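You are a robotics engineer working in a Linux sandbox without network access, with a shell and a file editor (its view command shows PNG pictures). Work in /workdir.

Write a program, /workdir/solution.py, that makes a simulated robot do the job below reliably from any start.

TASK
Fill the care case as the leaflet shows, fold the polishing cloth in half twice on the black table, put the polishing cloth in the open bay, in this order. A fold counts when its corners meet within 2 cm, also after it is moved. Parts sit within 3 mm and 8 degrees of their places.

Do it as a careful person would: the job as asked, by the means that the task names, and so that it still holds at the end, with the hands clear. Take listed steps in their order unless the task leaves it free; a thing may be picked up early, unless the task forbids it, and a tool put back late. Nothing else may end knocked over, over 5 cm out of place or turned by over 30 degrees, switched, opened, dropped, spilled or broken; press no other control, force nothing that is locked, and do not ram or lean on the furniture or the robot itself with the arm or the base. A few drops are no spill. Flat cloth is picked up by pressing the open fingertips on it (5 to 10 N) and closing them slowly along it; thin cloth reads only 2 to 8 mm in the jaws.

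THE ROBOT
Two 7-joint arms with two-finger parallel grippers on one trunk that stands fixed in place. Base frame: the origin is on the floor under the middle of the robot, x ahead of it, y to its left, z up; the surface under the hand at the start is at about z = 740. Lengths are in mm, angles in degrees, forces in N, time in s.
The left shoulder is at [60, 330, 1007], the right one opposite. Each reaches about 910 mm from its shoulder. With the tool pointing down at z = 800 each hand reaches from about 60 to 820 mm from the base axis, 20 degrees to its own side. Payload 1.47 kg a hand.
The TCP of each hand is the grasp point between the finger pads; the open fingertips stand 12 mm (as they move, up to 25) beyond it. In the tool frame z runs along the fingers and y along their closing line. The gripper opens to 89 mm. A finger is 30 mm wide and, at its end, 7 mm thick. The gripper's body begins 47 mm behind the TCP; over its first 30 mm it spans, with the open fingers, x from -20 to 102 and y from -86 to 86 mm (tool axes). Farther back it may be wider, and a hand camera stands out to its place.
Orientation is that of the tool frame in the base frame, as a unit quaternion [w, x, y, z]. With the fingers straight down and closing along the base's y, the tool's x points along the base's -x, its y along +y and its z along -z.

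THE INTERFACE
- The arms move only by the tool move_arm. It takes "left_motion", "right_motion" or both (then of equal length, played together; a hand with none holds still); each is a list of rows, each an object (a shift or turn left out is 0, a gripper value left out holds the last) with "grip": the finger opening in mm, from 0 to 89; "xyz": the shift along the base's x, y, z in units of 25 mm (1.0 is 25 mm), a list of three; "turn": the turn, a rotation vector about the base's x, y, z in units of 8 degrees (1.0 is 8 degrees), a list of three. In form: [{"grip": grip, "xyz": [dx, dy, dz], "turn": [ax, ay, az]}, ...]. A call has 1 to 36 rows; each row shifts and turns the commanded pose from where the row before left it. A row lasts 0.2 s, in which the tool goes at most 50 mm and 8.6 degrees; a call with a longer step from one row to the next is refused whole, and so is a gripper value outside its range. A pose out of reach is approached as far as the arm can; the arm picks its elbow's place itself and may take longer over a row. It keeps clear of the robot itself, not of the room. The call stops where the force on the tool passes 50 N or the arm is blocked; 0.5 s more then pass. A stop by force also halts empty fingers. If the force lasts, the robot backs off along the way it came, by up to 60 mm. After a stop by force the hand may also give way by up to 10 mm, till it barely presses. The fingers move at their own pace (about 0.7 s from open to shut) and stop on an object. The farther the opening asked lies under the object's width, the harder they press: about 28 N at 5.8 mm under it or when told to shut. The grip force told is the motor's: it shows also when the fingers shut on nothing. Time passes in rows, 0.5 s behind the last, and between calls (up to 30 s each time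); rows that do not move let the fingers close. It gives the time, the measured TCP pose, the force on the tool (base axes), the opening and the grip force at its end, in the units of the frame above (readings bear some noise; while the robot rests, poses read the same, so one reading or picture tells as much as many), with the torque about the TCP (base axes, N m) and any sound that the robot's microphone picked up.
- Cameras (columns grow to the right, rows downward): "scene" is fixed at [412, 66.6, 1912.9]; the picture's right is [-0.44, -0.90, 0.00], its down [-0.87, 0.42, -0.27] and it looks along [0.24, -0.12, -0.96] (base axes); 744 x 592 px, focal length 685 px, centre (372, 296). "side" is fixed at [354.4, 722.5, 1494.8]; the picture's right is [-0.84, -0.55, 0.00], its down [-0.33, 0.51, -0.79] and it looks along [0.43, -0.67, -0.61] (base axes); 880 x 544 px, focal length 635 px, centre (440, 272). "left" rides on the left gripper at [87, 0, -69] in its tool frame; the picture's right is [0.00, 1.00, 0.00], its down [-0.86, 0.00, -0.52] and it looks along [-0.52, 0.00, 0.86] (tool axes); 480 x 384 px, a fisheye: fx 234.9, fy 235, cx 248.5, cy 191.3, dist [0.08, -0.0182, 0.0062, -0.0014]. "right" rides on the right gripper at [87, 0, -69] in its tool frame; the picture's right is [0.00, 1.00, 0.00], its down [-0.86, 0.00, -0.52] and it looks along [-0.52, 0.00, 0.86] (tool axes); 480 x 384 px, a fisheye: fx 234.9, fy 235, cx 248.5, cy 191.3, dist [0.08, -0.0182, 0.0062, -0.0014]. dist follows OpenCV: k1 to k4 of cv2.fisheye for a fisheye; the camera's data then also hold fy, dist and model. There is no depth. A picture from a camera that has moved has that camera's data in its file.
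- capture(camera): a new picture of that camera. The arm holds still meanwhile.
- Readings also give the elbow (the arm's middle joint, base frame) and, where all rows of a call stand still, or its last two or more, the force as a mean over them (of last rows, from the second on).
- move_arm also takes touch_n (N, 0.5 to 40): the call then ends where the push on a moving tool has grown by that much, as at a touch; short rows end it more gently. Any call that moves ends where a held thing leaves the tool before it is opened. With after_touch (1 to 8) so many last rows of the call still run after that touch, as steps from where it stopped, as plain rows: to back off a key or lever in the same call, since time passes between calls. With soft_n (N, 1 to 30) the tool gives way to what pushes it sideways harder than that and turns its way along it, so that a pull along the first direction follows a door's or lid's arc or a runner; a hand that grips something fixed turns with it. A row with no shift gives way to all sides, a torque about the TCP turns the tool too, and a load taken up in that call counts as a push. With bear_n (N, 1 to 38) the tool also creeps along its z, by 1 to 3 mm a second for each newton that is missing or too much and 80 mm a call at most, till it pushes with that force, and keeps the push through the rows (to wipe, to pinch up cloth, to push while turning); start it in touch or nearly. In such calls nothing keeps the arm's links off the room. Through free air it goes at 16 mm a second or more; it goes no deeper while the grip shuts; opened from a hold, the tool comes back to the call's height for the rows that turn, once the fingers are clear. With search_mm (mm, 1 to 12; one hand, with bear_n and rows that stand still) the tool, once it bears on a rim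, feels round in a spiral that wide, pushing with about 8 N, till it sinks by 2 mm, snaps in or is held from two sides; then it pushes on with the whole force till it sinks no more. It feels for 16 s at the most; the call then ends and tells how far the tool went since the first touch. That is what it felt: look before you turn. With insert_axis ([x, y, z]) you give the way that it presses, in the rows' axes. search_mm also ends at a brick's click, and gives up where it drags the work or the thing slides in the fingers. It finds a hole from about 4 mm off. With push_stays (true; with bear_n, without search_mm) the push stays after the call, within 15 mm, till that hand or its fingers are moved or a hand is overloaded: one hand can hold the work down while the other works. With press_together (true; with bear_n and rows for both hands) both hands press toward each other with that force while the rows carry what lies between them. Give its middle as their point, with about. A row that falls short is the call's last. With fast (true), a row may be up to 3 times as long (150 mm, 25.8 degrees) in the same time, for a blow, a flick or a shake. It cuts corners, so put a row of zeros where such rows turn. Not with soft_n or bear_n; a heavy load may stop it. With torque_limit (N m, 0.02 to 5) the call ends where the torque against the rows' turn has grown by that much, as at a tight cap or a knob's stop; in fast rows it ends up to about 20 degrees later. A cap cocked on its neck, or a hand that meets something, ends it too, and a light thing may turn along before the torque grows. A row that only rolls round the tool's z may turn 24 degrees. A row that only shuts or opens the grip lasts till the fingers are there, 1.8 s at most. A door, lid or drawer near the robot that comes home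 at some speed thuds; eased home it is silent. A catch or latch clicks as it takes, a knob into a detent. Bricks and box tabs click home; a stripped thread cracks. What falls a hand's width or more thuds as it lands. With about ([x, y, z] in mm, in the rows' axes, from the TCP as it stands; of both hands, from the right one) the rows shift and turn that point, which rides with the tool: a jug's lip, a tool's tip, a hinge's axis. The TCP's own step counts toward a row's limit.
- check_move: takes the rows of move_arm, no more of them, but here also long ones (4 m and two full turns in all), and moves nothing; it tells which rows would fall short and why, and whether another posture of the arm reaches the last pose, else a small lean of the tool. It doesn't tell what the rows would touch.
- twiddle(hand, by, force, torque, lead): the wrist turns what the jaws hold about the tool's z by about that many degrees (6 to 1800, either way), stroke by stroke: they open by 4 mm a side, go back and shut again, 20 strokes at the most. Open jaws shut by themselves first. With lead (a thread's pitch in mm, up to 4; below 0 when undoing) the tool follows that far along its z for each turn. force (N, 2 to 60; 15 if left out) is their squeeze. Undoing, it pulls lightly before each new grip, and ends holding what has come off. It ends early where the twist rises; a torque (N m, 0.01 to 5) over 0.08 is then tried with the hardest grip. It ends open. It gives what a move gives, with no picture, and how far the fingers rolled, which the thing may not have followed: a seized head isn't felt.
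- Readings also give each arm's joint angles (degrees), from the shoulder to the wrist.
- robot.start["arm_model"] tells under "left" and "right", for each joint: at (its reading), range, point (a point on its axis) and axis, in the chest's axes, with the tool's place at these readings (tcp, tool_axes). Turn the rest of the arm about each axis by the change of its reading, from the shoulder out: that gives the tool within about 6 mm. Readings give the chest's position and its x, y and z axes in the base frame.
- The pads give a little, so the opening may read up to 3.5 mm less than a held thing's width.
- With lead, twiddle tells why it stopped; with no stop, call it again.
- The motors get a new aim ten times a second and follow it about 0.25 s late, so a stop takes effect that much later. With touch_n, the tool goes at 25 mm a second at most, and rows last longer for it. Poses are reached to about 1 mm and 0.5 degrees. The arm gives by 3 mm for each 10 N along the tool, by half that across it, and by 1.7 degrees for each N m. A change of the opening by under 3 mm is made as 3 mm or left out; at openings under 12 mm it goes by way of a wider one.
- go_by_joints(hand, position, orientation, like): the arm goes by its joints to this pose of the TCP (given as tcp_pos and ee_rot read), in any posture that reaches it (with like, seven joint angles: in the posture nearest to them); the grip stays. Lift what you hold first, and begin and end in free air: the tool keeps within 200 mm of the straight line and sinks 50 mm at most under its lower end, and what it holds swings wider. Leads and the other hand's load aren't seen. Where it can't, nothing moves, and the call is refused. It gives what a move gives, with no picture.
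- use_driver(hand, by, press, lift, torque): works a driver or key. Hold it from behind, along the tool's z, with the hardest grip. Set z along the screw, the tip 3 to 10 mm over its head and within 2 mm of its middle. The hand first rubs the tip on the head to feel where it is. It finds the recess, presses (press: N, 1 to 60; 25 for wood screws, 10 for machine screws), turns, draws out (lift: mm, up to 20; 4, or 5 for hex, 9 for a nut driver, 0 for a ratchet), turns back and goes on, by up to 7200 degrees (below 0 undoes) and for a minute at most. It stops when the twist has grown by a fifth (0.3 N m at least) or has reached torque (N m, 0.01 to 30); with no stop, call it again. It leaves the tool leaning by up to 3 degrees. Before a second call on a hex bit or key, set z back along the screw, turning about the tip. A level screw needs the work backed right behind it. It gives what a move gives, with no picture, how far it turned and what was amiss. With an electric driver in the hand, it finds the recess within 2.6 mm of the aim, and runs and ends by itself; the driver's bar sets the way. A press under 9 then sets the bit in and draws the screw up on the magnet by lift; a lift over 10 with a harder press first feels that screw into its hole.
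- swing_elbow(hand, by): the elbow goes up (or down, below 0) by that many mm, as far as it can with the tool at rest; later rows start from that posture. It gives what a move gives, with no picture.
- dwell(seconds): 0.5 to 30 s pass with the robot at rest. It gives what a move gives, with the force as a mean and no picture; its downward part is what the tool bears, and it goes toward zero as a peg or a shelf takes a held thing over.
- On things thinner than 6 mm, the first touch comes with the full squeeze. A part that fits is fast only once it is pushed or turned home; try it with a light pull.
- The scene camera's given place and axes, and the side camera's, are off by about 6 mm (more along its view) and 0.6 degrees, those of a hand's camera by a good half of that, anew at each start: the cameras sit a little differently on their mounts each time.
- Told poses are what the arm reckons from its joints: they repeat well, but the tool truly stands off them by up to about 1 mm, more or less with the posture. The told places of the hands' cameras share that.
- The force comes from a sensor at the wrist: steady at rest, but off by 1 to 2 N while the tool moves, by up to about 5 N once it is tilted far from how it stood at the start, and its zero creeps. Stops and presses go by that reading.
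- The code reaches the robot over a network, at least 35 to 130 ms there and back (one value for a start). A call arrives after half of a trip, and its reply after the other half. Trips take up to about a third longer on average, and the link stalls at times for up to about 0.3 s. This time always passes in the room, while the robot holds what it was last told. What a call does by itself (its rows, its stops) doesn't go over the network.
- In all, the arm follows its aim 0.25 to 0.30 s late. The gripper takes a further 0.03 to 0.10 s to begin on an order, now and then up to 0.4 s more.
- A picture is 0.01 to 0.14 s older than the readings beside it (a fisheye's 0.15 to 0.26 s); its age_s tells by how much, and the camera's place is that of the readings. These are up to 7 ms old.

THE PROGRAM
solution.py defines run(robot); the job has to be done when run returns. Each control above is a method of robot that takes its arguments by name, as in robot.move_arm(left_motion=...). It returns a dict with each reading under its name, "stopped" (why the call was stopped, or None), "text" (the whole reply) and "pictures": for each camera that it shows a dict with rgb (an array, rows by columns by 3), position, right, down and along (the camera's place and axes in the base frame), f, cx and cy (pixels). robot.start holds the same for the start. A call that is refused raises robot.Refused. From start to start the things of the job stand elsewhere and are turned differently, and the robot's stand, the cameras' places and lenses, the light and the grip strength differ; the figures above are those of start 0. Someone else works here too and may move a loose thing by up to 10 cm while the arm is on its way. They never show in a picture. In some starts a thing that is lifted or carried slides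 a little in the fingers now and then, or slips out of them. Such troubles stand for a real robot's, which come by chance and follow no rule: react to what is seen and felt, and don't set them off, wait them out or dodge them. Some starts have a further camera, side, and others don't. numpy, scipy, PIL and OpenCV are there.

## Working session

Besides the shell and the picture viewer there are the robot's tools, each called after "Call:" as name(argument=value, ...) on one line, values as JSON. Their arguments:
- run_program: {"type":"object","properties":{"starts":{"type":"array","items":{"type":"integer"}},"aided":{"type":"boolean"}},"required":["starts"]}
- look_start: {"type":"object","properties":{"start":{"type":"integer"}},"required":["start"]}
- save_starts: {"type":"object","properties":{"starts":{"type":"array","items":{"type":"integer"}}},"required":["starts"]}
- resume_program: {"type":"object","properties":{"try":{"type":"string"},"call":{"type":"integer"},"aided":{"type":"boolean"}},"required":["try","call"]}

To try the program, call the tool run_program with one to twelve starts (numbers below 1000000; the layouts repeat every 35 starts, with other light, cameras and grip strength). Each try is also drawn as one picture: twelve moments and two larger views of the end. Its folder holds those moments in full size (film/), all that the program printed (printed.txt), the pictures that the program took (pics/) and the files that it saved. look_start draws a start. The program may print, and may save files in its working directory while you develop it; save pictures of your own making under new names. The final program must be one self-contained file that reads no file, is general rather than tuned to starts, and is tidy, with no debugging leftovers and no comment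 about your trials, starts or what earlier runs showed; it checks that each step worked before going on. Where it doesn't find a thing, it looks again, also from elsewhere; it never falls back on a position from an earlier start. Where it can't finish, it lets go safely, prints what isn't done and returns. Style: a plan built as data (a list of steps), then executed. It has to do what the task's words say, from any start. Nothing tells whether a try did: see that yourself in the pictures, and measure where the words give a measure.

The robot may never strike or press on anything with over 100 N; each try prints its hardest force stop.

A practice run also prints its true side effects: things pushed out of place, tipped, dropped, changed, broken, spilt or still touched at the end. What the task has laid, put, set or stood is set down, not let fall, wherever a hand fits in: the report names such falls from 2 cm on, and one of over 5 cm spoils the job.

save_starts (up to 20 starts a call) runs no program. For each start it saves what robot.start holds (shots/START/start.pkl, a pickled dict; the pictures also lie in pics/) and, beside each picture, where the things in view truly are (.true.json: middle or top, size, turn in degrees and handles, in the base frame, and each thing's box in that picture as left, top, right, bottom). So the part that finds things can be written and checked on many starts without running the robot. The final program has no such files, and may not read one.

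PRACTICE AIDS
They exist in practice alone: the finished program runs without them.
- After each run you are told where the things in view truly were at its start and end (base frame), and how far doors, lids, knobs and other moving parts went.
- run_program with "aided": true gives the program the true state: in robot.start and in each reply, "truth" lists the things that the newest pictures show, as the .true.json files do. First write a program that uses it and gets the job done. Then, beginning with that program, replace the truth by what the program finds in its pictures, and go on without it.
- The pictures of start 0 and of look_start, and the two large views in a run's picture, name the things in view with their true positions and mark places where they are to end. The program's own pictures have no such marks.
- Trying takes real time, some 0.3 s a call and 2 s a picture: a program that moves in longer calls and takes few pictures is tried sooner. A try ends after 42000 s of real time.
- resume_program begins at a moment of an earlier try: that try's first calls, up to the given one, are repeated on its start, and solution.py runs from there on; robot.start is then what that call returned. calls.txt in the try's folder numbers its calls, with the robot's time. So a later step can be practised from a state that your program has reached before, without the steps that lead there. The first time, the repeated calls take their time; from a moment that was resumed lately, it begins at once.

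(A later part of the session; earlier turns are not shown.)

Call:
run_program(starts=[169,170,172,173,174,177,178,181,183,186,190,195], aided=true)

```text
start 169: the program ran to its end; ended at 1091 s after 572 calls; force stops 0; side effects: none; picture: runs/025_start169/film.png
truly, at the start (base frame, mm): care case middle [455.0, -385.0, 760.0], turned -103.0 degrees; groove wash bottle middle [548.0, 383.0, 789.0], turned -123.0 degrees; stylus drops vial middle [467.0, 406.0, 770.0], turned -74.0 degrees; bubble level middle [366.0, 276.0, 756.0], turned -20.0 degrees; singles adapter middle [680.0, 269.0, 759.0], turned -86.0 degrees; tip putty pot middle [463.0, 169.0, 760.0], turned -116.0 degrees; groove brush middle [276.0, 227.0, 759.0], turned 131.0 degrees; polishing cloth middle [374.0, -26.0, 761.0], its own corners [[337.0, 88.0, 741.0], [346.0, -30.0, 741.0], [460.0, -72.0, 748.0], [310.0, -10.0, 741.0]], 24% lying open; black table top [550.0, -120.0, 740.0], turned -90.0 degrees; open bay top [396.0, -371.0, 748.0], turned -103.0 degrees
truly, at the end (base frame, mm): care case middle [455.0, -385.0, 760.0], turned -103.0 degrees; groove wash bottle middle [599.0, -347.0, 797.0], turned -154.0 degrees; stylus drops vial middle [538.0, -323.0, 778.0], turned 133.0 degrees; bubble level middle [582.0, -415.0, 764.0], turned -17.0 degrees; singles adapter middle [566.0, -484.0, 767.0], turned -160.0 degrees; tip putty pot middle [502.0, -477.0, 768.0], turned -175.0 degrees; groove brush middle [519.0, -401.0, 767.0], turned 77.0 degrees; polishing cloth middle [332.0, 3.0, 743.0], its own corners [[175.0, 69.0, 734.0], [177.0, 71.0, 739.0], [487.0, 74.0, 742.0], [486.0, 72.0, 741.0]], 50% lying open; black table top [550.0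, -120.0, 740.0], turned -90.0 degrees; open bay top [396.0, -371.0, 748.0], turned -103.0 degrees

start 170: the program ran to its end; ended at 1116 s after 498 calls; force stops 0; side effects: none; picture: runs/025_start170/film.png
truly, at the start (base frame, mm): care case middle [574.0, -408.0, 760.0], turned 21.0 degrees; groove wash bottle middle [698.0, 319.0, 789.0], turned -176.0 degrees; stylus drops vial middle [508.0, 279.0, 770.0], turned 149.0 degrees; bubble level middle [655.0, 121.0, 756.0], turned -92.0 degrees; singles adapter middle [503.0, 416.0, 759.0], turned 111.0 degrees; tip putty pot middle [414.0, 0.0, 760.0], turned -63.0 degrees; groove brush middle [462.0, 148.0, 759.0], turned 17.0 degrees; polishing cloth middle [559.0, -13.0, 762.0], its own corners [[566.0, 125.0, 748.0], [548.0, -14.0, 741.0], [645.0, -53.0, 741.0], [503.0, 15.0, 748.0]], 20% lying open; black table top [700.0, -70.0, 740.0], turned -90.0 degrees; open bay top [596.0, -465.0, 748.0], turned 21.0 degrees
truly, at the end (base frame, mm): care case middle [572.0, -409.0, 760.0], turned 21.0 degrees; groove wash bottle middle [461.0, -313.0, 797.0], turned 112.0 degrees; stylus drops vial middle [474.0, -376.0, 778.0], turned 3.0 degrees; bubble level middle [526.0, -287.0, 764.0], turned 151.0 degrees; singles adapter middle [591.0, -262.0, 767.0], turned 117.0 degrees; tip putty pot middle [622.0, -319.0, 768.0], turned -101.0 degrees; groove brush middle [549.0, -347.0, 770.0], turned -159.0 degrees; polishing cloth middle [606.0, -473.0, 756.0], its own corners [[551.0, -551.0, 749.0], [546.0, -553.0, 753.0], [548.0, -558.0, 755.0], [557.0, -557.0, 760.0]], 25% lying open; black table top [700.0, -70.0, 740.0], turned -90.0 degrees; open bay top [595.0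, -466.0, 748.0], turned 21.0 degrees

start 172: the program ran to its end; ended at 878 s after 425 calls; force stops 0; side effects: none; picture: runs/025_start172/film.png
truly, at the start (base frame, mm): care case middle [673.0, -401.0, 760.0], turned 47.0 degrees; groove wash bottle middle [639.0, 471.0, 789.0], turned -52.0 degrees; stylus drops vial middle [586.0, 247.0, 770.0], turned 56.0 degrees; bubble level middle [753.0, 70.0, 756.0], turned -14.0 degrees; singles adapter middle [485.0, 278.0, 759.0], turned 180.0 degrees; tip putty pot middle [462.0, 349.0, 760.0], turned 30.0 degrees; groove brush middle [754.0, 161.0, 759.0], turned -123.0 degrees; polishing cloth middle [565.0, -15.0, 758.0], its own corners [[554.0, 99.0, 741.0], [553.0, 1.0, 741.0], [660.0, -135.0, 744.0], [485.0, 0.0, 741.0]], 27% lying open; black table top [750.0, -20.0, 740.0], turned -90.0 degrees; open bay top [717.0, -443.0, 748.0], turned 47.0 degrees
truly, at the end (base frame, mm): care case middle [672.0, -402.0, 760.0], turned 47.0 degrees; groove wash bottle middle [530.0, -364.0, 797.0], turned -122.0 degrees; stylus drops vial middle [569.0, -416.0, 778.0], turned 125.0 degrees; bubble level middle [578.0, -313.0, 764.0], turned 75.0 degrees; singles adapter middle [625.0, -262.0, 767.0], turned -179.0 degrees; tip putty pot middle [677.0, -301.0, 768.0], turned -57.0 degrees; groove brush middle [624.0, -358.0, 767.0], turned -133.0 degrees; polishing cloth middle [714.0, -425.0, 756.0], its own corners [[621.0, -435.0, 750.0], [609.0, -448.0, 754.0], [610.0, -443.0, 755.0], [623.0, -435.0, 749.0]], 23% lying open; black table top [750.0, -20.0, 740.0], turned -90.0 degrees; open bay top [717.0, -444.0, 748.0], turned 47.0 degrees

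start 173: the program ran to its end; ended at 996 s after 465 calls; force stops 0; side effects: none; picture: runs/025_start173/film.png
truly, at the start (base frame, mm): care case middle [603.0, -344.0, 760.0], turned -175.0 degrees; groove wash bottle middle [428.0, 98.0, 789.0], turned 164.0 degrees; stylus drops vial middle [770.0, 294.0, 770.0], turned -2.0 degrees; bubble level middle [693.0, 171.0, 756.0], turned 174.0 degrees; singles adapter middle [536.0, 245.0, 759.0], turned -44.0 degrees; tip putty pot middle [686.0, 94.0, 760.0], turned -7.0 degrees; groove brush middle [558.0, 342.0, 759.0], turned -61.0 degrees; polishing cloth middle [521.0, -25.0, 761.0], its own corners [[487.0, 93.0, 741.0], [518.0, -21.0, 741.0], [643.0, -72.0, 741.0], [436.0, -45.0, 741.0]], 24% lying open; black table top [700.0, -70.0, 740.0], turned -90.0 degrees; open bay top [598.0, -283.0, 748.0], turned -175.0 degrees
truly, at the end (base frame, mm): care case middle [604.0, -344.0, 760.0], turned -175.0 degrees; groove wash bottle middle [686.0, -468.0, 797.0], turned 113.0 degrees; stylus drops vial middle [690.0, -402.0, 778.0], turned 2.0 degrees; bubble level middle [617.0, -474.0, 764.0], turned 78.0 degrees; singles adapter middle [547.0, -481.0, 767.0], turned 172.0 degrees; tip putty pot middle [533.0, -418.0, 768.0], turned 62.0 degrees; groove brush middle [611.0, -410.0, 767.0], turned 6.0 degrees; polishing cloth middle [597.0, -287.0, 752.0], its own corners [[516.0, -228.0, 755.0], [516.0, -226.0, 749.0], [515.0, -224.0, 751.0], [515.0, -228.0, 753.0]], 26% lying open; black table top [700.0, -70.0, 740.0], turned -90.0 degrees; open bay top [598.0, -283.0, 748.0], turned -175.0 degrees

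start 174: the program ran to its end; ended at 106 s after 54 calls; force stops 0; side effects: none; picture: runs/025_start174/film.png
truly, at the start (base frame, mm): care case middle [657.0, -374.0, 760.0], turned 146.0 degrees; groove wash bottle middle [832.0, 431.0, 789.0], turned 126.0 degrees; stylus drops vial middle [532.0, 385.0, 770.0], turned 112.0 degrees; bubble level middle [797.0, 34.0, 756.0], turned -145.0 degrees; singles adapter middle [706.0, 234.0, 759.0], turned -146.0 degrees; tip putty pot middle [494.0, 122.0, 760.0], turned 77.0 degrees; groove brush middle [555.0, 239.0, 759.0], turned 157.0 degrees; polishing cloth middle [647.0, 14.0, 760.0], its own corners [[623.0, 128.0, 741.0], [639.0, 21.0, 741.0], [758.0, -75.0, 750.0], [559.0, 18.0, 741.0]], 26% lying open; black table top [800.0, -70.0, 740.0], turned -90.0 degrees; open bay top [692.0, -324.0, 748.0], turned 146.0 degrees
truly, at the end (base frame, mm): care case middle [657.0, -374.0, 760.0], turned 146.0 degrees; groove wash bottle middle [899.0, 422.0, 757.0], turned 80.0 degrees; stylus drops vial middle [532.0, 385.0, 770.0], turned 112.0 degrees; bubble level middle [797.0, 34.0, 756.0], turned -145.0 degrees; singles adapter middle [706.0, 234.0, 759.0], turned -146.0 degrees; tip putty pot middle [494.0, 122.0, 760.0], turned 77.0 degrees; groove brush middle [555.0, 239.0, 759.0], turned 157.0 degrees; polishing cloth middle [647.0, 14.0, 760.0], its own corners [[623.0, 128.0, 741.0], [639.0, 21.0, 741.0], [758.0, -75.0, 750.0], [559.0, 18.0, 741.0]], 26% lying open; black table top [800.0, -70.0, 740.0], turned -90.0 degrees; open bay top [692.0, -324.0, 748.0], turned 146.0 degrees

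start 177: the program ran to its end; ended at 1222 s after 563 calls; force stops 0; side effects: none; picture: runs/025_start177/film.png
truly, at the start (base frame, mm): care case middle [714.0, -365.0, 760.0], turned 110.0 degrees; groove wash bottle middle [781.0, 114.0, 789.0], turned -48.0 degrees; stylus drops vial middle [549.0, 260.0, 770.0], turned -32.0 degrees; bubble level middle [491.0, 469.0, 756.0], turned 128.0 degrees; singles adapter middle [684.0, 526.0, 759.0], turned -71.0 degrees; tip putty pot middle [563.0, 169.0, 760.0], turned -47.0 degrees; groove brush middle [603.0, 342.0, 759.0], turned -25.0 degrees; polishing cloth middle [689.0, 132.0, 758.0], its own corners [[656.0, 253.0, 741.0], [688.0, 152.0, 741.0], [794.0, 42.0, 741.0], [600.0, 96.0, 742.0]], 27% lying open; black table top [800.0, 30.0, 740.0], turned -90.0 degrees; open bay top [771.0, -344.0, 748.0], turned 110.0 degrees
truly, at the end (base frame, mm): care case middle [714.0, -365.0, 760.0], turned 110.0 degrees; groove wash bottle middle [616.0, -474.0, 797.0], turned -28.0 degrees; stylus drops vial middle [679.0, -463.0, 778.0], turned -91.0 degrees; bubble level middle [592.0, -409.0, 764.0], turned 68.0 degrees; singles adapter middle [569.0, -343.0, 767.0], turned -141.0 degrees; tip putty pot middle [626.0, -313.0, 768.0], turned 128.0 degrees; groove brush middle [653.0, -387.0, 767.0], turned -70.0 degrees; polishing cloth middle [766.0, -350.0, 752.0], its own corners [[678.0, -300.0, 758.0], [679.0, -300.0, 752.0], [679.0, -301.0, 751.0], [680.0, -301.0, 749.0]], 26% lying open; black table top [800.0, 30.0, 740.0], turned -90.0 degrees; open bay top [771.0, -344.0, 748.0], turned 110.0 degrees

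start 178: the program ran to its end; ended at 772 s after 370 calls; force stops 0; side effects: none; picture: runs/025_start178/film.png
truly, at the start (base frame, mm): care case middle [523.0, -184.0, 760.0], turned -2.0 degrees; groove wash bottle middle [438.0, 592.0, 789.0], turned -61.0 degrees; stylus drops vial middle [383.0, 299.0, 770.0], turned -146.0 degrees; bubble level middle [541.0, 310.0, 756.0], turned -108.0 degrees; singles adapter middle [752.0, 386.0, 759.0], turned 17.0 degrees; tip putty pot middle [669.0, 584.0, 760.0], turned -111.0 degrees; groove brush middle [492.0, 412.0, 759.0], turned 31.0 degrees; polishing cloth middle [500.0, 155.0, 756.0], its own corners [[479.0, 266.0, 741.0], [499.0, 169.0, 741.0], [604.0, 48.0, 741.0], [392.0, 105.0, 741.0]], 30% lying open; black table top [650.0, 80.0, 740.0], turned -90.0 degrees; open bay top [521.0, -244.0, 748.0], turned -2.0 degrees; care kit leaflet middle [801.0, 107.0, 873.0], turned -101.0 degrees
truly, at the end (base frame, mm): care case middle [523.0, -183.0, 760.0], turned -2.0 degrees; groove wash bottle middle [458.0, -51.0, 797.0], turned -125.0 degrees; stylus drops vial middle [445.0, -115.0, 778.0], turned -103.0 degrees; bubble level middle [528.0, -53.0, 764.0], turned -66.0 degrees; singles adapter middle [598.0, -56.0, 767.0], turned 109.0 degrees; tip putty pot middle [604.0, -121.0, 768.0], turned 146.0 degrees; groove brush middle [526.0, -118.0, 767.0], turned -2.0 degrees; polishing cloth middle [527.0, -241.0, 754.0], its own corners [[464.0, -167.0, 751.0], [451.0, -164.0, 756.0], [454.0, -168.0, 759.0], [463.0, -170.0, 749.0]], 24% lying open; black table top [650.0, 80.0, 740.0], turned -90.0 degrees; open bay top [521.0, -244.0, 748.0], turned -2.0 degrees

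start 181: the program ran to its end; ended at 713 s after 325 calls; force stops 0; side effects: none; picture: runs/025_start181/film.png
truly, at the start (base frame, mm): care case middle [561.0, -441.0, 760.0], turned -163.0 degrees; groove wash bottle middle [439.0, 283.0, 789.0], turned -110.0 degrees; stylus drops vial middle [728.0, 19.0, 770.0], turned 132.0 degrees; bubble level middle [391.0, 193.0, 756.0], turned 0.0 degrees; singles adapter middle [631.0, 353.0, 759.0], turned -158.0 degrees; tip putty pot middle [408.0, 89.0, 760.0], turned -75.0 degrees; groove brush middle [641.0, 201.0, 759.0], turned -72.0 degrees; polishing cloth middle [547.0, -52.0, 757.0], its own corners [[515.0, 60.0, 741.0], [537.0, -28.0, 741.0], [657.0, -147.0, 741.0], [467.0, -79.0, 741.0]], 26% lying open; black table top [700.0, -70.0, 740.0], turned -90.0 degrees; open bay top [543.0, -383.0, 748.0], turned -163.0 degrees
truly, at the end (base frame, mm): care case middle [561.0, -441.0, 760.0], turned -163.0 degrees; groove wash bottle middle [666.0, -545.0, 797.0], turned 179.0 degrees; stylus drops vial middle [657.0, -480.0, 778.0], turned 180.0 degrees; bubble level middle [600.0, -566.0, 764.0], turned -113.0 degrees; singles adapter middle [534.0, -586.0, 767.0], turned 152.0 degrees; tip putty pot middle [507.0, -527.0, 768.0], turned -151.0 degrees; groove brush middle [581.0, -504.0, 767.0], turned 17.0 degrees; polishing cloth middle [551.0, -387.0, 752.0], its own corners [[461.0, -340.0, 751.0], [461.0, -337.0, 753.0], [462.0, -338.0, 755.0], [461.0, -341.0, 749.0]], 27% lying open; black table top [700.0, -70.0, 740.0], turned -90.0 degrees; open bay top [543.0, -383.0, 748.0], turned -163.0 degrees

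start 183: the program ran to its end; ended at 853 s after 422 calls; force stops 0; side effects: none; picture: runs/025_start183/film.png
truly, at the start (base frame, mm): care case middle [673.0, -273.0, 760.0], turned 19.0 degrees; groove wash bottle middle [614.0, 468.0, 789.0], turned -74.0 degrees; stylus drops vial middle [480.0, 73.0, 770.0], turned -110.0 degrees; bubble level middle [759.0, 297.0, 756.0], turned 19.0 degrees; singles adapter middle [530.0, 228.0, 759.0], turned 104.0 degrees; tip putty pot middle [607.0, 357.0, 760.0], turned 91.0 degrees; groove brush middle [472.0, 507.0, 759.0], turned 51.0 degrees; polishing cloth middle [617.0, 133.0, 759.0], its own corners [[592.0, 246.0, 741.0], [604.0, 152.0, 741.0], [721.0, 57.0, 741.0], [527.0, 112.0, 741.0]], 26% lying open; black table top [750.0, 80.0, 740.0], turned -90.0 degrees; open bay top [693.0, -331.0, 748.0], turned 19.0 degrees
truly, at the end (base frame, mm): care case middle [673.0, -272.0, 760.0], turned 19.0 degrees; groove wash bottle middle [565.0, -171.0, 797.0], turned -139.0 degrees; stylus drops vial middle [576.0, -236.0, 778.0], turned -130.0 degrees; bubble level middle [631.0, -149.0, 764.0], turned -75.0 degrees; singles adapter middle [697.0, -126.0, 767.0], turned 91.0 degrees; tip putty pot middle [726.0, -185.0, 768.0], turned -8.0 degrees; groove brush middle [652.0, -210.0, 767.0], turned 19.0 degrees; polishing cloth middle [697.0, -316.0, 755.0], its own corners [[608.0, -278.0, 751.0], [601.0, -277.0, 753.0], [603.0, -277.0, 755.0], [612.0, -279.0, 749.0]], 25% lying open; black table top [750.0, 80.0, 740.0], turned -90.0 degrees; open bay top [693.0, -330.0, 748.0], turned 19.0 degrees

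start 186: the program ran to its end; ended at 673 s after 307 calls; force stops 0; side effects: none; picture: runs/025_start186/film.png
truly, at the start (base frame, mm): care case middle [546.0, -489.0, 760.0], turned 49.0 degrees; groove wash bottle middle [716.0, 121.0, 789.0], turned -60.0 degrees; stylus drops vial middle [600.0, 79.0, 770.0], turned 20.0 degrees; bubble level middle [582.0, 315.0, 756.0], turned -85.0 degrees; singles adapter middle [337.0, 358.0, 759.0], turned 172.0 degrees; tip putty pot middle [351.0, 119.0, 760.0], turned 74.0 degrees; groove brush middle [454.0, 239.0, 759.0], turned 34.0 degrees; polishing cloth middle [524.0, -28.0, 762.0], its own corners [[490.0, 80.0, 741.0], [539.0, -22.0, 741.0], [616.0, -46.0, 741.0], [448.0, -37.0, 742.0]], 21% lying open; black table top [650.0, -120.0, 740.0], turned -90.0 degrees; open bay top [592.0, -530.0, 748.0], turned 49.0 degrees
truly, at the end (base frame, mm): care case middle [546.0, -479.0, 760.0], turned 48.0 degrees; groove wash bottle middle [403.0, -445.0, 797.0], turned 22.0 degrees; stylus drops vial middle [444.0, -496.0, 778.0], turned -39.0 degrees; bubble level middle [449.0, -393.0, 764.0], turned 177.0 degrees; singles adapter middle [493.0, -344.0, 777.0], turned 172.0 degrees; tip putty pot middle [351.0, 119.0, 760.0], turned 74.0 degrees; groove brush middle [454.0, 239.0, 759.0], turned 34.0 degrees; polishing cloth middle [524.0, -28.0, 761.0], its own corners [[490.0, 80.0, 741.0], [539.0, -22.0, 741.0], [618.0, -47.0, 743.0], [448.0, -38.0, 742.0]], 21% lying open; black table top [650.0, -120.0, 740.0], turned -90.0 degrees; open bay top [592.0, -520.0, 748.0], turned 48.0 degrees

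start 190: the program ran to its end; ended at 802 s after 393 calls; force stops 0; side effects: none; picture: runs/025_start190/film.png
truly, at the start (base frame, mm): care case middle [739.0, -316.0, 760.0], turned -87.0 degrees; groove wash bottle middle [690.0, 411.0, 789.0], turned 18.0 degrees; stylus drops vial middle [532.0, 200.0, 770.0], turned 94.0 degrees; bubble level middle [558.0, 418.0, 756.0], turned 110.0 degrees; singles adapter middle [745.0, 150.0, 759.0], turned -117.0 degrees; tip putty pot middle [522.0, 308.0, 760.0], turned -44.0 degrees; groove brush middle [567.0, 500.0, 759.0], turned 43.0 degrees; polishing cloth middle [635.0, 50.0, 761.0], its own corners [[639.0, 188.0, 742.0], [644.0, 49.0, 741.0], [735.0, -5.0, 741.0], [544.0, 51.0, 741.0]], 22% lying open; black table top [800.0, -20.0, 740.0], turned -90.0 degrees; open bay top [678.0, -320.0, 748.0], turned -87.0 degrees
truly, at the end (base frame, mm): care case middle [739.0, -316.0, 760.0], turned -87.0 degrees; groove wash bottle middle [866.0, -239.0, 797.0], turned -54.0 degrees; stylus drops vial middle [800.0, -232.0, 778.0], turned 67.0 degrees; bubble level middle [870.0, -309.0, 764.0], turned 28.0 degrees; singles adapter middle [874.0, -378.0, 767.0], turned -178.0 degrees; tip putty pot middle [811.0, -390.0, 768.0], turned -100.0 degrees; groove brush middle [806.0, -312.0, 767.0], turned 93.0 degrees; polishing cloth middle [682.0, -319.0, 754.0], its own corners [[747.0, -240.0, 751.0], [746.0, -242.0, 753.0], [746.0, -246.0, 754.0], [747.0, -242.0, 749.0]], 25% lying open; black table top [800.0, -20.0, 740.0], turned -90.0 degrees; open bay top [678.0, -320.0, 748.0], turned -87.0 degrees

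start 195: the program ran to its end; ended at 1294 s after 608 calls; force stops 0; side effects: none; picture: runs/025_start195/film.png
truly, at the start (base frame, mm): care case middle [650.0, -338.0, 760.0], turned -173.0 degrees; groove wash bottle middle [592.0, -18.0, 789.0], turned 163.0 degrees; stylus drops vial middle [431.0, 368.0, 770.0], turned -36.0 degrees; bubble level middle [527.0, 204.0, 756.0], turned 123.0 degrees; singles adapter middle [721.0, 350.0, 759.0], turned -40.0 degrees; tip putty pot middle [377.0, 149.0, 760.0], turned -67.0 degrees; groove brush middle [675.0, 214.0, 759.0], turned 168.0 degrees; polishing cloth middle [497.0, -10.0, 759.0], its own corners [[472.0, 114.0, 741.0], [488.0, 13.0, 741.0], [593.0, -124.0, 741.0], [415.0, -30.0, 741.0]], 26% lying open; black table top [650.0, -70.0, 740.0], turned -90.0 degrees; open bay top [643.0, -277.0, 748.0], turned -173.0 degrees
truly, at the end (base frame, mm): care case middle [648.0, -338.0, 760.0], turned -174.0 degrees; groove wash bottle middle [733.0, -459.0, 797.0], turned 125.0 degrees; stylus drops vial middle [735.0, -395.0, 778.0], turned -95.0 degrees; bubble level middle [663.0, -468.0, 764.0], turned 12.0 degrees; singles adapter middle [593.0, -474.0, 767.0], turned -100.0 degrees; tip putty pot middle [578.0, -412.0, 768.0], turned -134.0 degrees; groove brush middle [656.0, -404.0, 767.0], turned 6.0 degrees; polishing cloth middle [451.0, 100.0, 745.0], its own corners [[580.0, 152.0, 743.0], [336.0, 164.0, 742.0], [317.0, -40.0, 743.0], [585.0, -38.0, 741.0]], 71% lying open; black table top [650.0, -70.0, 740.0], turned -90.0 degrees; open bay top [641.0, -278.0, 748.0], turned -174.0 degrees
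```

```bash
cd /workdir; for d in runs/025_*; do echo "== $d"; grep -h -E '^(SAYS|BUG|TIME|ERROR|PAIRS|Q rel|OPEN SIDE|LEAN)' $d/log.txt | cut -c1-130 | uniq -c | awk '{$1=$1};1' | tail -22 | tr '\n' ';' | cut -c1-1500; echo; done
```

```text
== runs/025_start169
1 SAYS seat the drops vial: stopped in row 8 (left hand): the held thing left the tool; the commanded pose is now the measured one;1 SAYS spread the cloth: stopped in row 3 (right hand): the held thing left the tool; the commanded pose is now the measured one;1 OPEN SIDE 1.0;1 PAIRS top-bottom [(-141, [1, -5, 1]), (177, [2, -2, 0])];1 PAIRS top-bottom [(72, [4, 2, 1]), (73, [2, 2, 1])];1 PAIRS top-bottom [(71, [2, 2, 5]), (74, [1, 2, 1])];1 LEAN 0.0 ['left', 'right'];1 LEAN 0.0 ['right'];1 SAYS fold the cloth again: the table's edge is too close to the trunk;1 LEAN 0.0 ['left', 'right'];1 LEAN 0.0 ['right'];1 SAYS fold the cloth again: the table's edge is too close to the trunk;1 LEAN 0.0 ['left', 'right'];1 LEAN 0.0 ['right'];1 SAYS fold the cloth again: the table's edge is too close to the trunk;1 LEAN 0.0 ['left', 'right'];1 LEAN 0.0 ['right'];1 SAYS fold the cloth again: the table's edge is too close to the trunk;1 LEAN 0.0 ['left', 'right'];1 LEAN 0.0 ['right'];1 SAYS fold the cloth again: the table's edge is too close to the trunk;1 SAYS Not done: fold the cloth again; slide the folded cloth to the edge; put the cloth in the bay; draw the cloth off the bay's wa;

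== runs/025_start170
1 SAYS seat the singles adapter: stopped in row 6 (left hand): the held thing left the tool; the commanded pose is now the measured;1 SAYS spread the cloth: a corner left the fingers;1 SAYS letting go: stopped in row 20 (left hand): the held thing left the tool; the commanded pose is now the measured one;1 SAYS spread the cloth: the fingers closed without the cloth;1 OPEN SIDE 1.0;1 PAIRS top-bottom [(-137, [5, 4, 9]), (177, [0, 3, 4])];1 PAIRS top-bottom [(69, [-3, 0, 3]), (75, [-4, 5, 8])];1 PAIRS top-bottom [(65, [-4, 0, 5]), (74, [-4, 5, 8])];1 LEAN 32 ['left', 'right'];1 LEAN 32 ['right'];1 Q rel [[0, -3, -7], [2, -1, -1], [4, 2, 1], [-6, 1, 6]] max 15;1 Q rel [[-1, 4, -6], [-2, 1, -1], [-3, -2, 1], [7, -3, 6]] max 16;1 Q rel [[2, 4, -8], [-3, 2, -2], [-4, -2, 0], [5, -4, 10]] max 21;2 LEAN 32 ['right'];1 Q rel [[0, 4, -5], [-4, 2, -1], [-2, -3, 1], [6, -2, 6]] max 14;1 SAYS All done.;

== runs/025_start172
1 SAYS seat the groove brush: no hand can take the groove brush where it is;1 OPEN SIDE -1.0;1 PAIRS top-bottom [(-125, [0, 2, 2]), (173, [3, 4, 2])];1 PAIRS top-bottom [(-84, [3, -4, 2]), (-71, [2, 0, 2])];1 PAIRS top-bottom [(-83, [3, -3, 2]), (-76, [0, 0, 4])];1 LEAN 32 ['left', 'right'];1 LEAN 32 ['right'];1 Q rel [[-6, 0, -2], [10, -2, 2], [6, -2, 3], [-8, 3, -3]] max 19;2 Q rel [[6, 0, -2], [-10, 0, 1], [-6, 2, 3], [8, -2, -3]] max 19;2 LEAN 32 ['right'];1 Q rel [[5, 5, -2], [-7, -8, 2], [-6, -3, 3], [7, 5, -3]] max 20;1 SAYS All done.;

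== runs/025_start173
1 SAYS seat the drops vial: stopped in row 9 (left hand): the held thing left the tool; the commanded pose is now the measured one;1 OPEN SIDE -1.0;1 PAIRS top-bottom [(-79, [2, 5, 6]), (216, [2, 4, 3])];1 PAIRS top-bottom [(-74, [4, -3, 3]), (-64, [4, -1, 5])];1 PAIRS top-bottom [(-80, [2, -1, 2]), (-73, [4, -1, 7])];1 LEAN 32 ['left', 'right'];1 LEAN 32 ['right'];1 Q rel [[-2, 0, 2], [0, 0, -2], [2, -2, 0], [-1, 1, 0]] max 5;1 Q rel [[2, -1, 3], [0, 1, -2], [-2, 2, -1], [0, -2, 1]] max 6;1 Q rel [[0, -1, 6], [2, -1, -8], [-2, 2, 0], [0, -1, 2]] max 13;2 LEAN 32 ['right'];1 Q rel [[0, -1, 3], [0, 0, -3], [-1, 2, -1], [0, -1, 1]] max 6;1 Q rel [[0, -2, 3], [0, 0, -3], [0, 2, -1], [0, -2, 1]] max 6;1 SAYS All done.;

== runs/025_start174
1 SAYS seat the wash bottle: stopped in row 4 (left hand): the held thing left the tool; the commanded pose is now the measured one;11 SAYS seat the wash bottle: no hand can take the wash bottle where it is;1 SAYS Not done: seat the wash bottle; seat the drops vial; seat the bubble level; seat the singles adapter; seat the putty pot; sea;

== runs/025_start177
1 SAYS seat the wash bottle: stopped in row 5 (right hand): the held thing left the tool; the commanded pose is now the measured one;1 SAYS seat the putty pot: stopped in row 14 (right hand): the held thing left the tool; the commanded pose is now the measured one;1 SAYS seat the putty pot: stopped in row 12 (right hand): the held thing left the tool; the commanded pose is now the measured one;1 OPEN SIDE 1.0;1 PAIRS top-bottom [(-129, [-1, 0, 2]), (182, [0, -6, 3])];1 PAIRS top-bottom [(69, [5, -1, 3]), (75, [0, -1, 2])];1 PAIRS top-bottom [(71, [0, -1, 2]), (71, [5, 0, 6])];1 LEAN 32 ['left', 'right'];1 LEAN 32 ['right'];1 Q rel [[2, 0, 4], [2, -2, -1], [-2, 1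, -1], [-2, 2, -3]] max 8;1 Q rel [[-2, 0, 4], [-2, 1, -1], [2, -1, -1], [2, -1, -3]] max 8;1 Q rel [[-2, 0, 5], [-2, 2, -1], [1, 0, -1], [2, -1, -3]] max 9;2 LEAN 32 ['right'];1 Q rel [[-1, 0, 6], [0, 0, 0], [0, 0, -2], [1, 0, -4]] max 9;1 SAYS All done.;

== runs/025_start178
1 OPEN SIDE -1.0;1 PAIRS top-bottom [(71, [3, 0, 3]), (369, [4, 2, 4])];1 PAIRS top-bottom [(80, [1, -4, 4]), (91, [0, -2, 3])];1 PAIRS top-bottom [(-2, [1, -4, 3]), (5, [0, -2, 3])];1 LEAN 14 ['left', 'right'];1 LEAN 32 ['right'];1 Q rel [[-3, 0, -3], [6, -2, 5], [1, -2, 5], [-3, 4, -7]] max 16;1 Q rel [[4, -2, -2], [-4, 6, 2], [-4, 0, 4], [4, -4, -4]] max 14;1 Q rel [[4, 0, -2], [-6, 4, 2], [-4, 0, 4], [4, -4, -4]] max 14;2 LEAN 32 ['right'];1 Q rel [[6, 0, -3], [-7, 3, 2], [-4, -1, 5], [5, -3, -5]] max 15;1 SAYS All done.;

== runs/025_start181
1 OPEN SIDE -1.0;1 PAIRS top-bottom [(-129, [2, 2, 1]), (167, [1, 3, 8])];1 PAIRS top-bottom [(-81, [2, -1, 8]), (-76, [3, -3, 1])];1 PAIRS top-bottom [(-84, [1, -1, 9]), (-76, [2, -2, 2])];1 LEAN 32 ['left', 'right'];1 LEAN 32 ['right'];1 Q rel [[0, 1, 0], [1, -2, 2], [-2, -1, 2], [2, 3, -4]] max 8;1 Q rel [[0, -1, 0], [-1, 2, 1], [2, 1, 3], [-1, -3, -3]] max 8;1 Q rel [[0, -1, 1], [-1, 2, 3], [1, 1, 5], [0, -3, -9]] max 15;2 LEAN 32 ['right'];1 Q rel [[0, -1, -1], [-1, 1, 1], [0, 1, 3], [0, -2, -3]] max 7;1 Q rel [[0, -1, -1], [0, 2, 1], [1, 1, 3], [0, -2, -3]] max 7;1 SAYS All done.;

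== runs/025_start183
1 SAYS seat the putty pot: stopped in row 4 (right hand): the held thing left the tool; the commanded pose is now the measured one;1 OPEN SIDE -1.0;1 PAIRS top-bottom [(9, [3, 3, 1]), (306, [2, 5, 5])];1 PAIRS top-bottom [(8, [3, -3, 4]), (21, [3, -2, 1])];1 PAIRS top-bottom [(-72, [4, -2, 5]), (-60, [3, -3, 5])];1 LEAN 32 ['left', 'right'];1 LEAN 32 ['right'];1 Q rel [[-1, 1, -2], [4, -2, 2], [1, -2, 2], [-3, 4, -2]] max 10;1 Q rel [[2, -1, -2], [-5, 2, 2], [-2, 2, 2], [4, -3, -2]] max 11;1 Q rel [[2, 0, -1], [-4, 2, 1], [-2, 2, 3], [5, -4, -2]] max 11;2 LEAN 32 ['right'];1 Q rel [[2, 0, -1], [-5, 1, 1], [-3, 1, 3], [6, -1, -3]] max 12;1 SAYS All done.;

== runs/025_start186
1 SAYS seat the wash bottle: stopped in row 17 (right hand): the held thing left the tool; the commanded pose is now the measured on;1 SAYS seat the singles adapter: stopped in row 3 (right hand): the held thing left the tool; the commanded pose is now the measured;1 SAYS seat the singles adapter: the fingers closed without the singles adapter;2 SAYS seat the singles adapter: no hand can take the singles adapter where it is;2 SAYS seat the singles adapter: the fingers closed without the singles adapter;4 SAYS seat the singles adapter: no hand can take the singles adapter where it is;2 SAYS seat the singles adapter: the fingers closed without the singles adapter;1 SAYS Not done: seat the singles adapter; seat the putty pot; seat the groove brush; spread the cloth; fold the cloth; slide the ha;

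== runs/025_start190
1 OPEN SIDE -1.0;1 PAIRS top-bottom [(-112, [4, 3, 3]), (183, [2, 2, 2])];1 PAIRS top-bottom [(-84, [2, -3, 2]), (-74, [2, -2, 3])];1 PAIRS top-bottom [(-81, [1, -3, 2]), (-74, [2, -3, 2])];1 LEAN 32 ['left', 'right'];1 LEAN 32 ['right'];1 Q rel [[1, 0, 0], [1, -2, 0], [-2, 0, 2], [0, 2, -2]] max 6;1 Q rel [[-1, 0, 0], [-1, 2, 0], [2, 0, 2], [0, -2, -2]] max 6;1 Q rel [[-2, 1, 0], [-2, 2, 3], [2, 0, 6], [2, -2, -8]] max 14;2 LEAN 32 ['right'];1 Q rel [[1, 2, -1], [0, 1, 1], [0, -3, 2], [0, 0, -3]] max 6;1 Q rel [[0, 2, -1], [0, 0, 1], [0, -4, 2], [0, 0, -3]] max 7;1 SAYS All done.;

== runs/025_start195
1 SAYS seat the groove brush: stopped in row 4 (right hand): the held thing left the tool; the commanded pose is now the measured on;1 SAYS seat the groove brush: no hand can take the groove brush where it is;1 SAYS seat the groove brush: the fingers closed without the groove brush;1 OPEN SIDE -1.0;1 PAIRS top-bottom [(-74, [1, 3, 2]), (223, [2, 4, 1])];1 PAIRS top-bottom [(-70, [3, -2, 1]), (-57, [2, -1, 2])];1 PAIRS top-bottom [(-82, [4, -1, 1]), (-73, [1, -1, 4])];3 SAYS spread the cloth: the fingers closed without the cloth;1 TIME;
```

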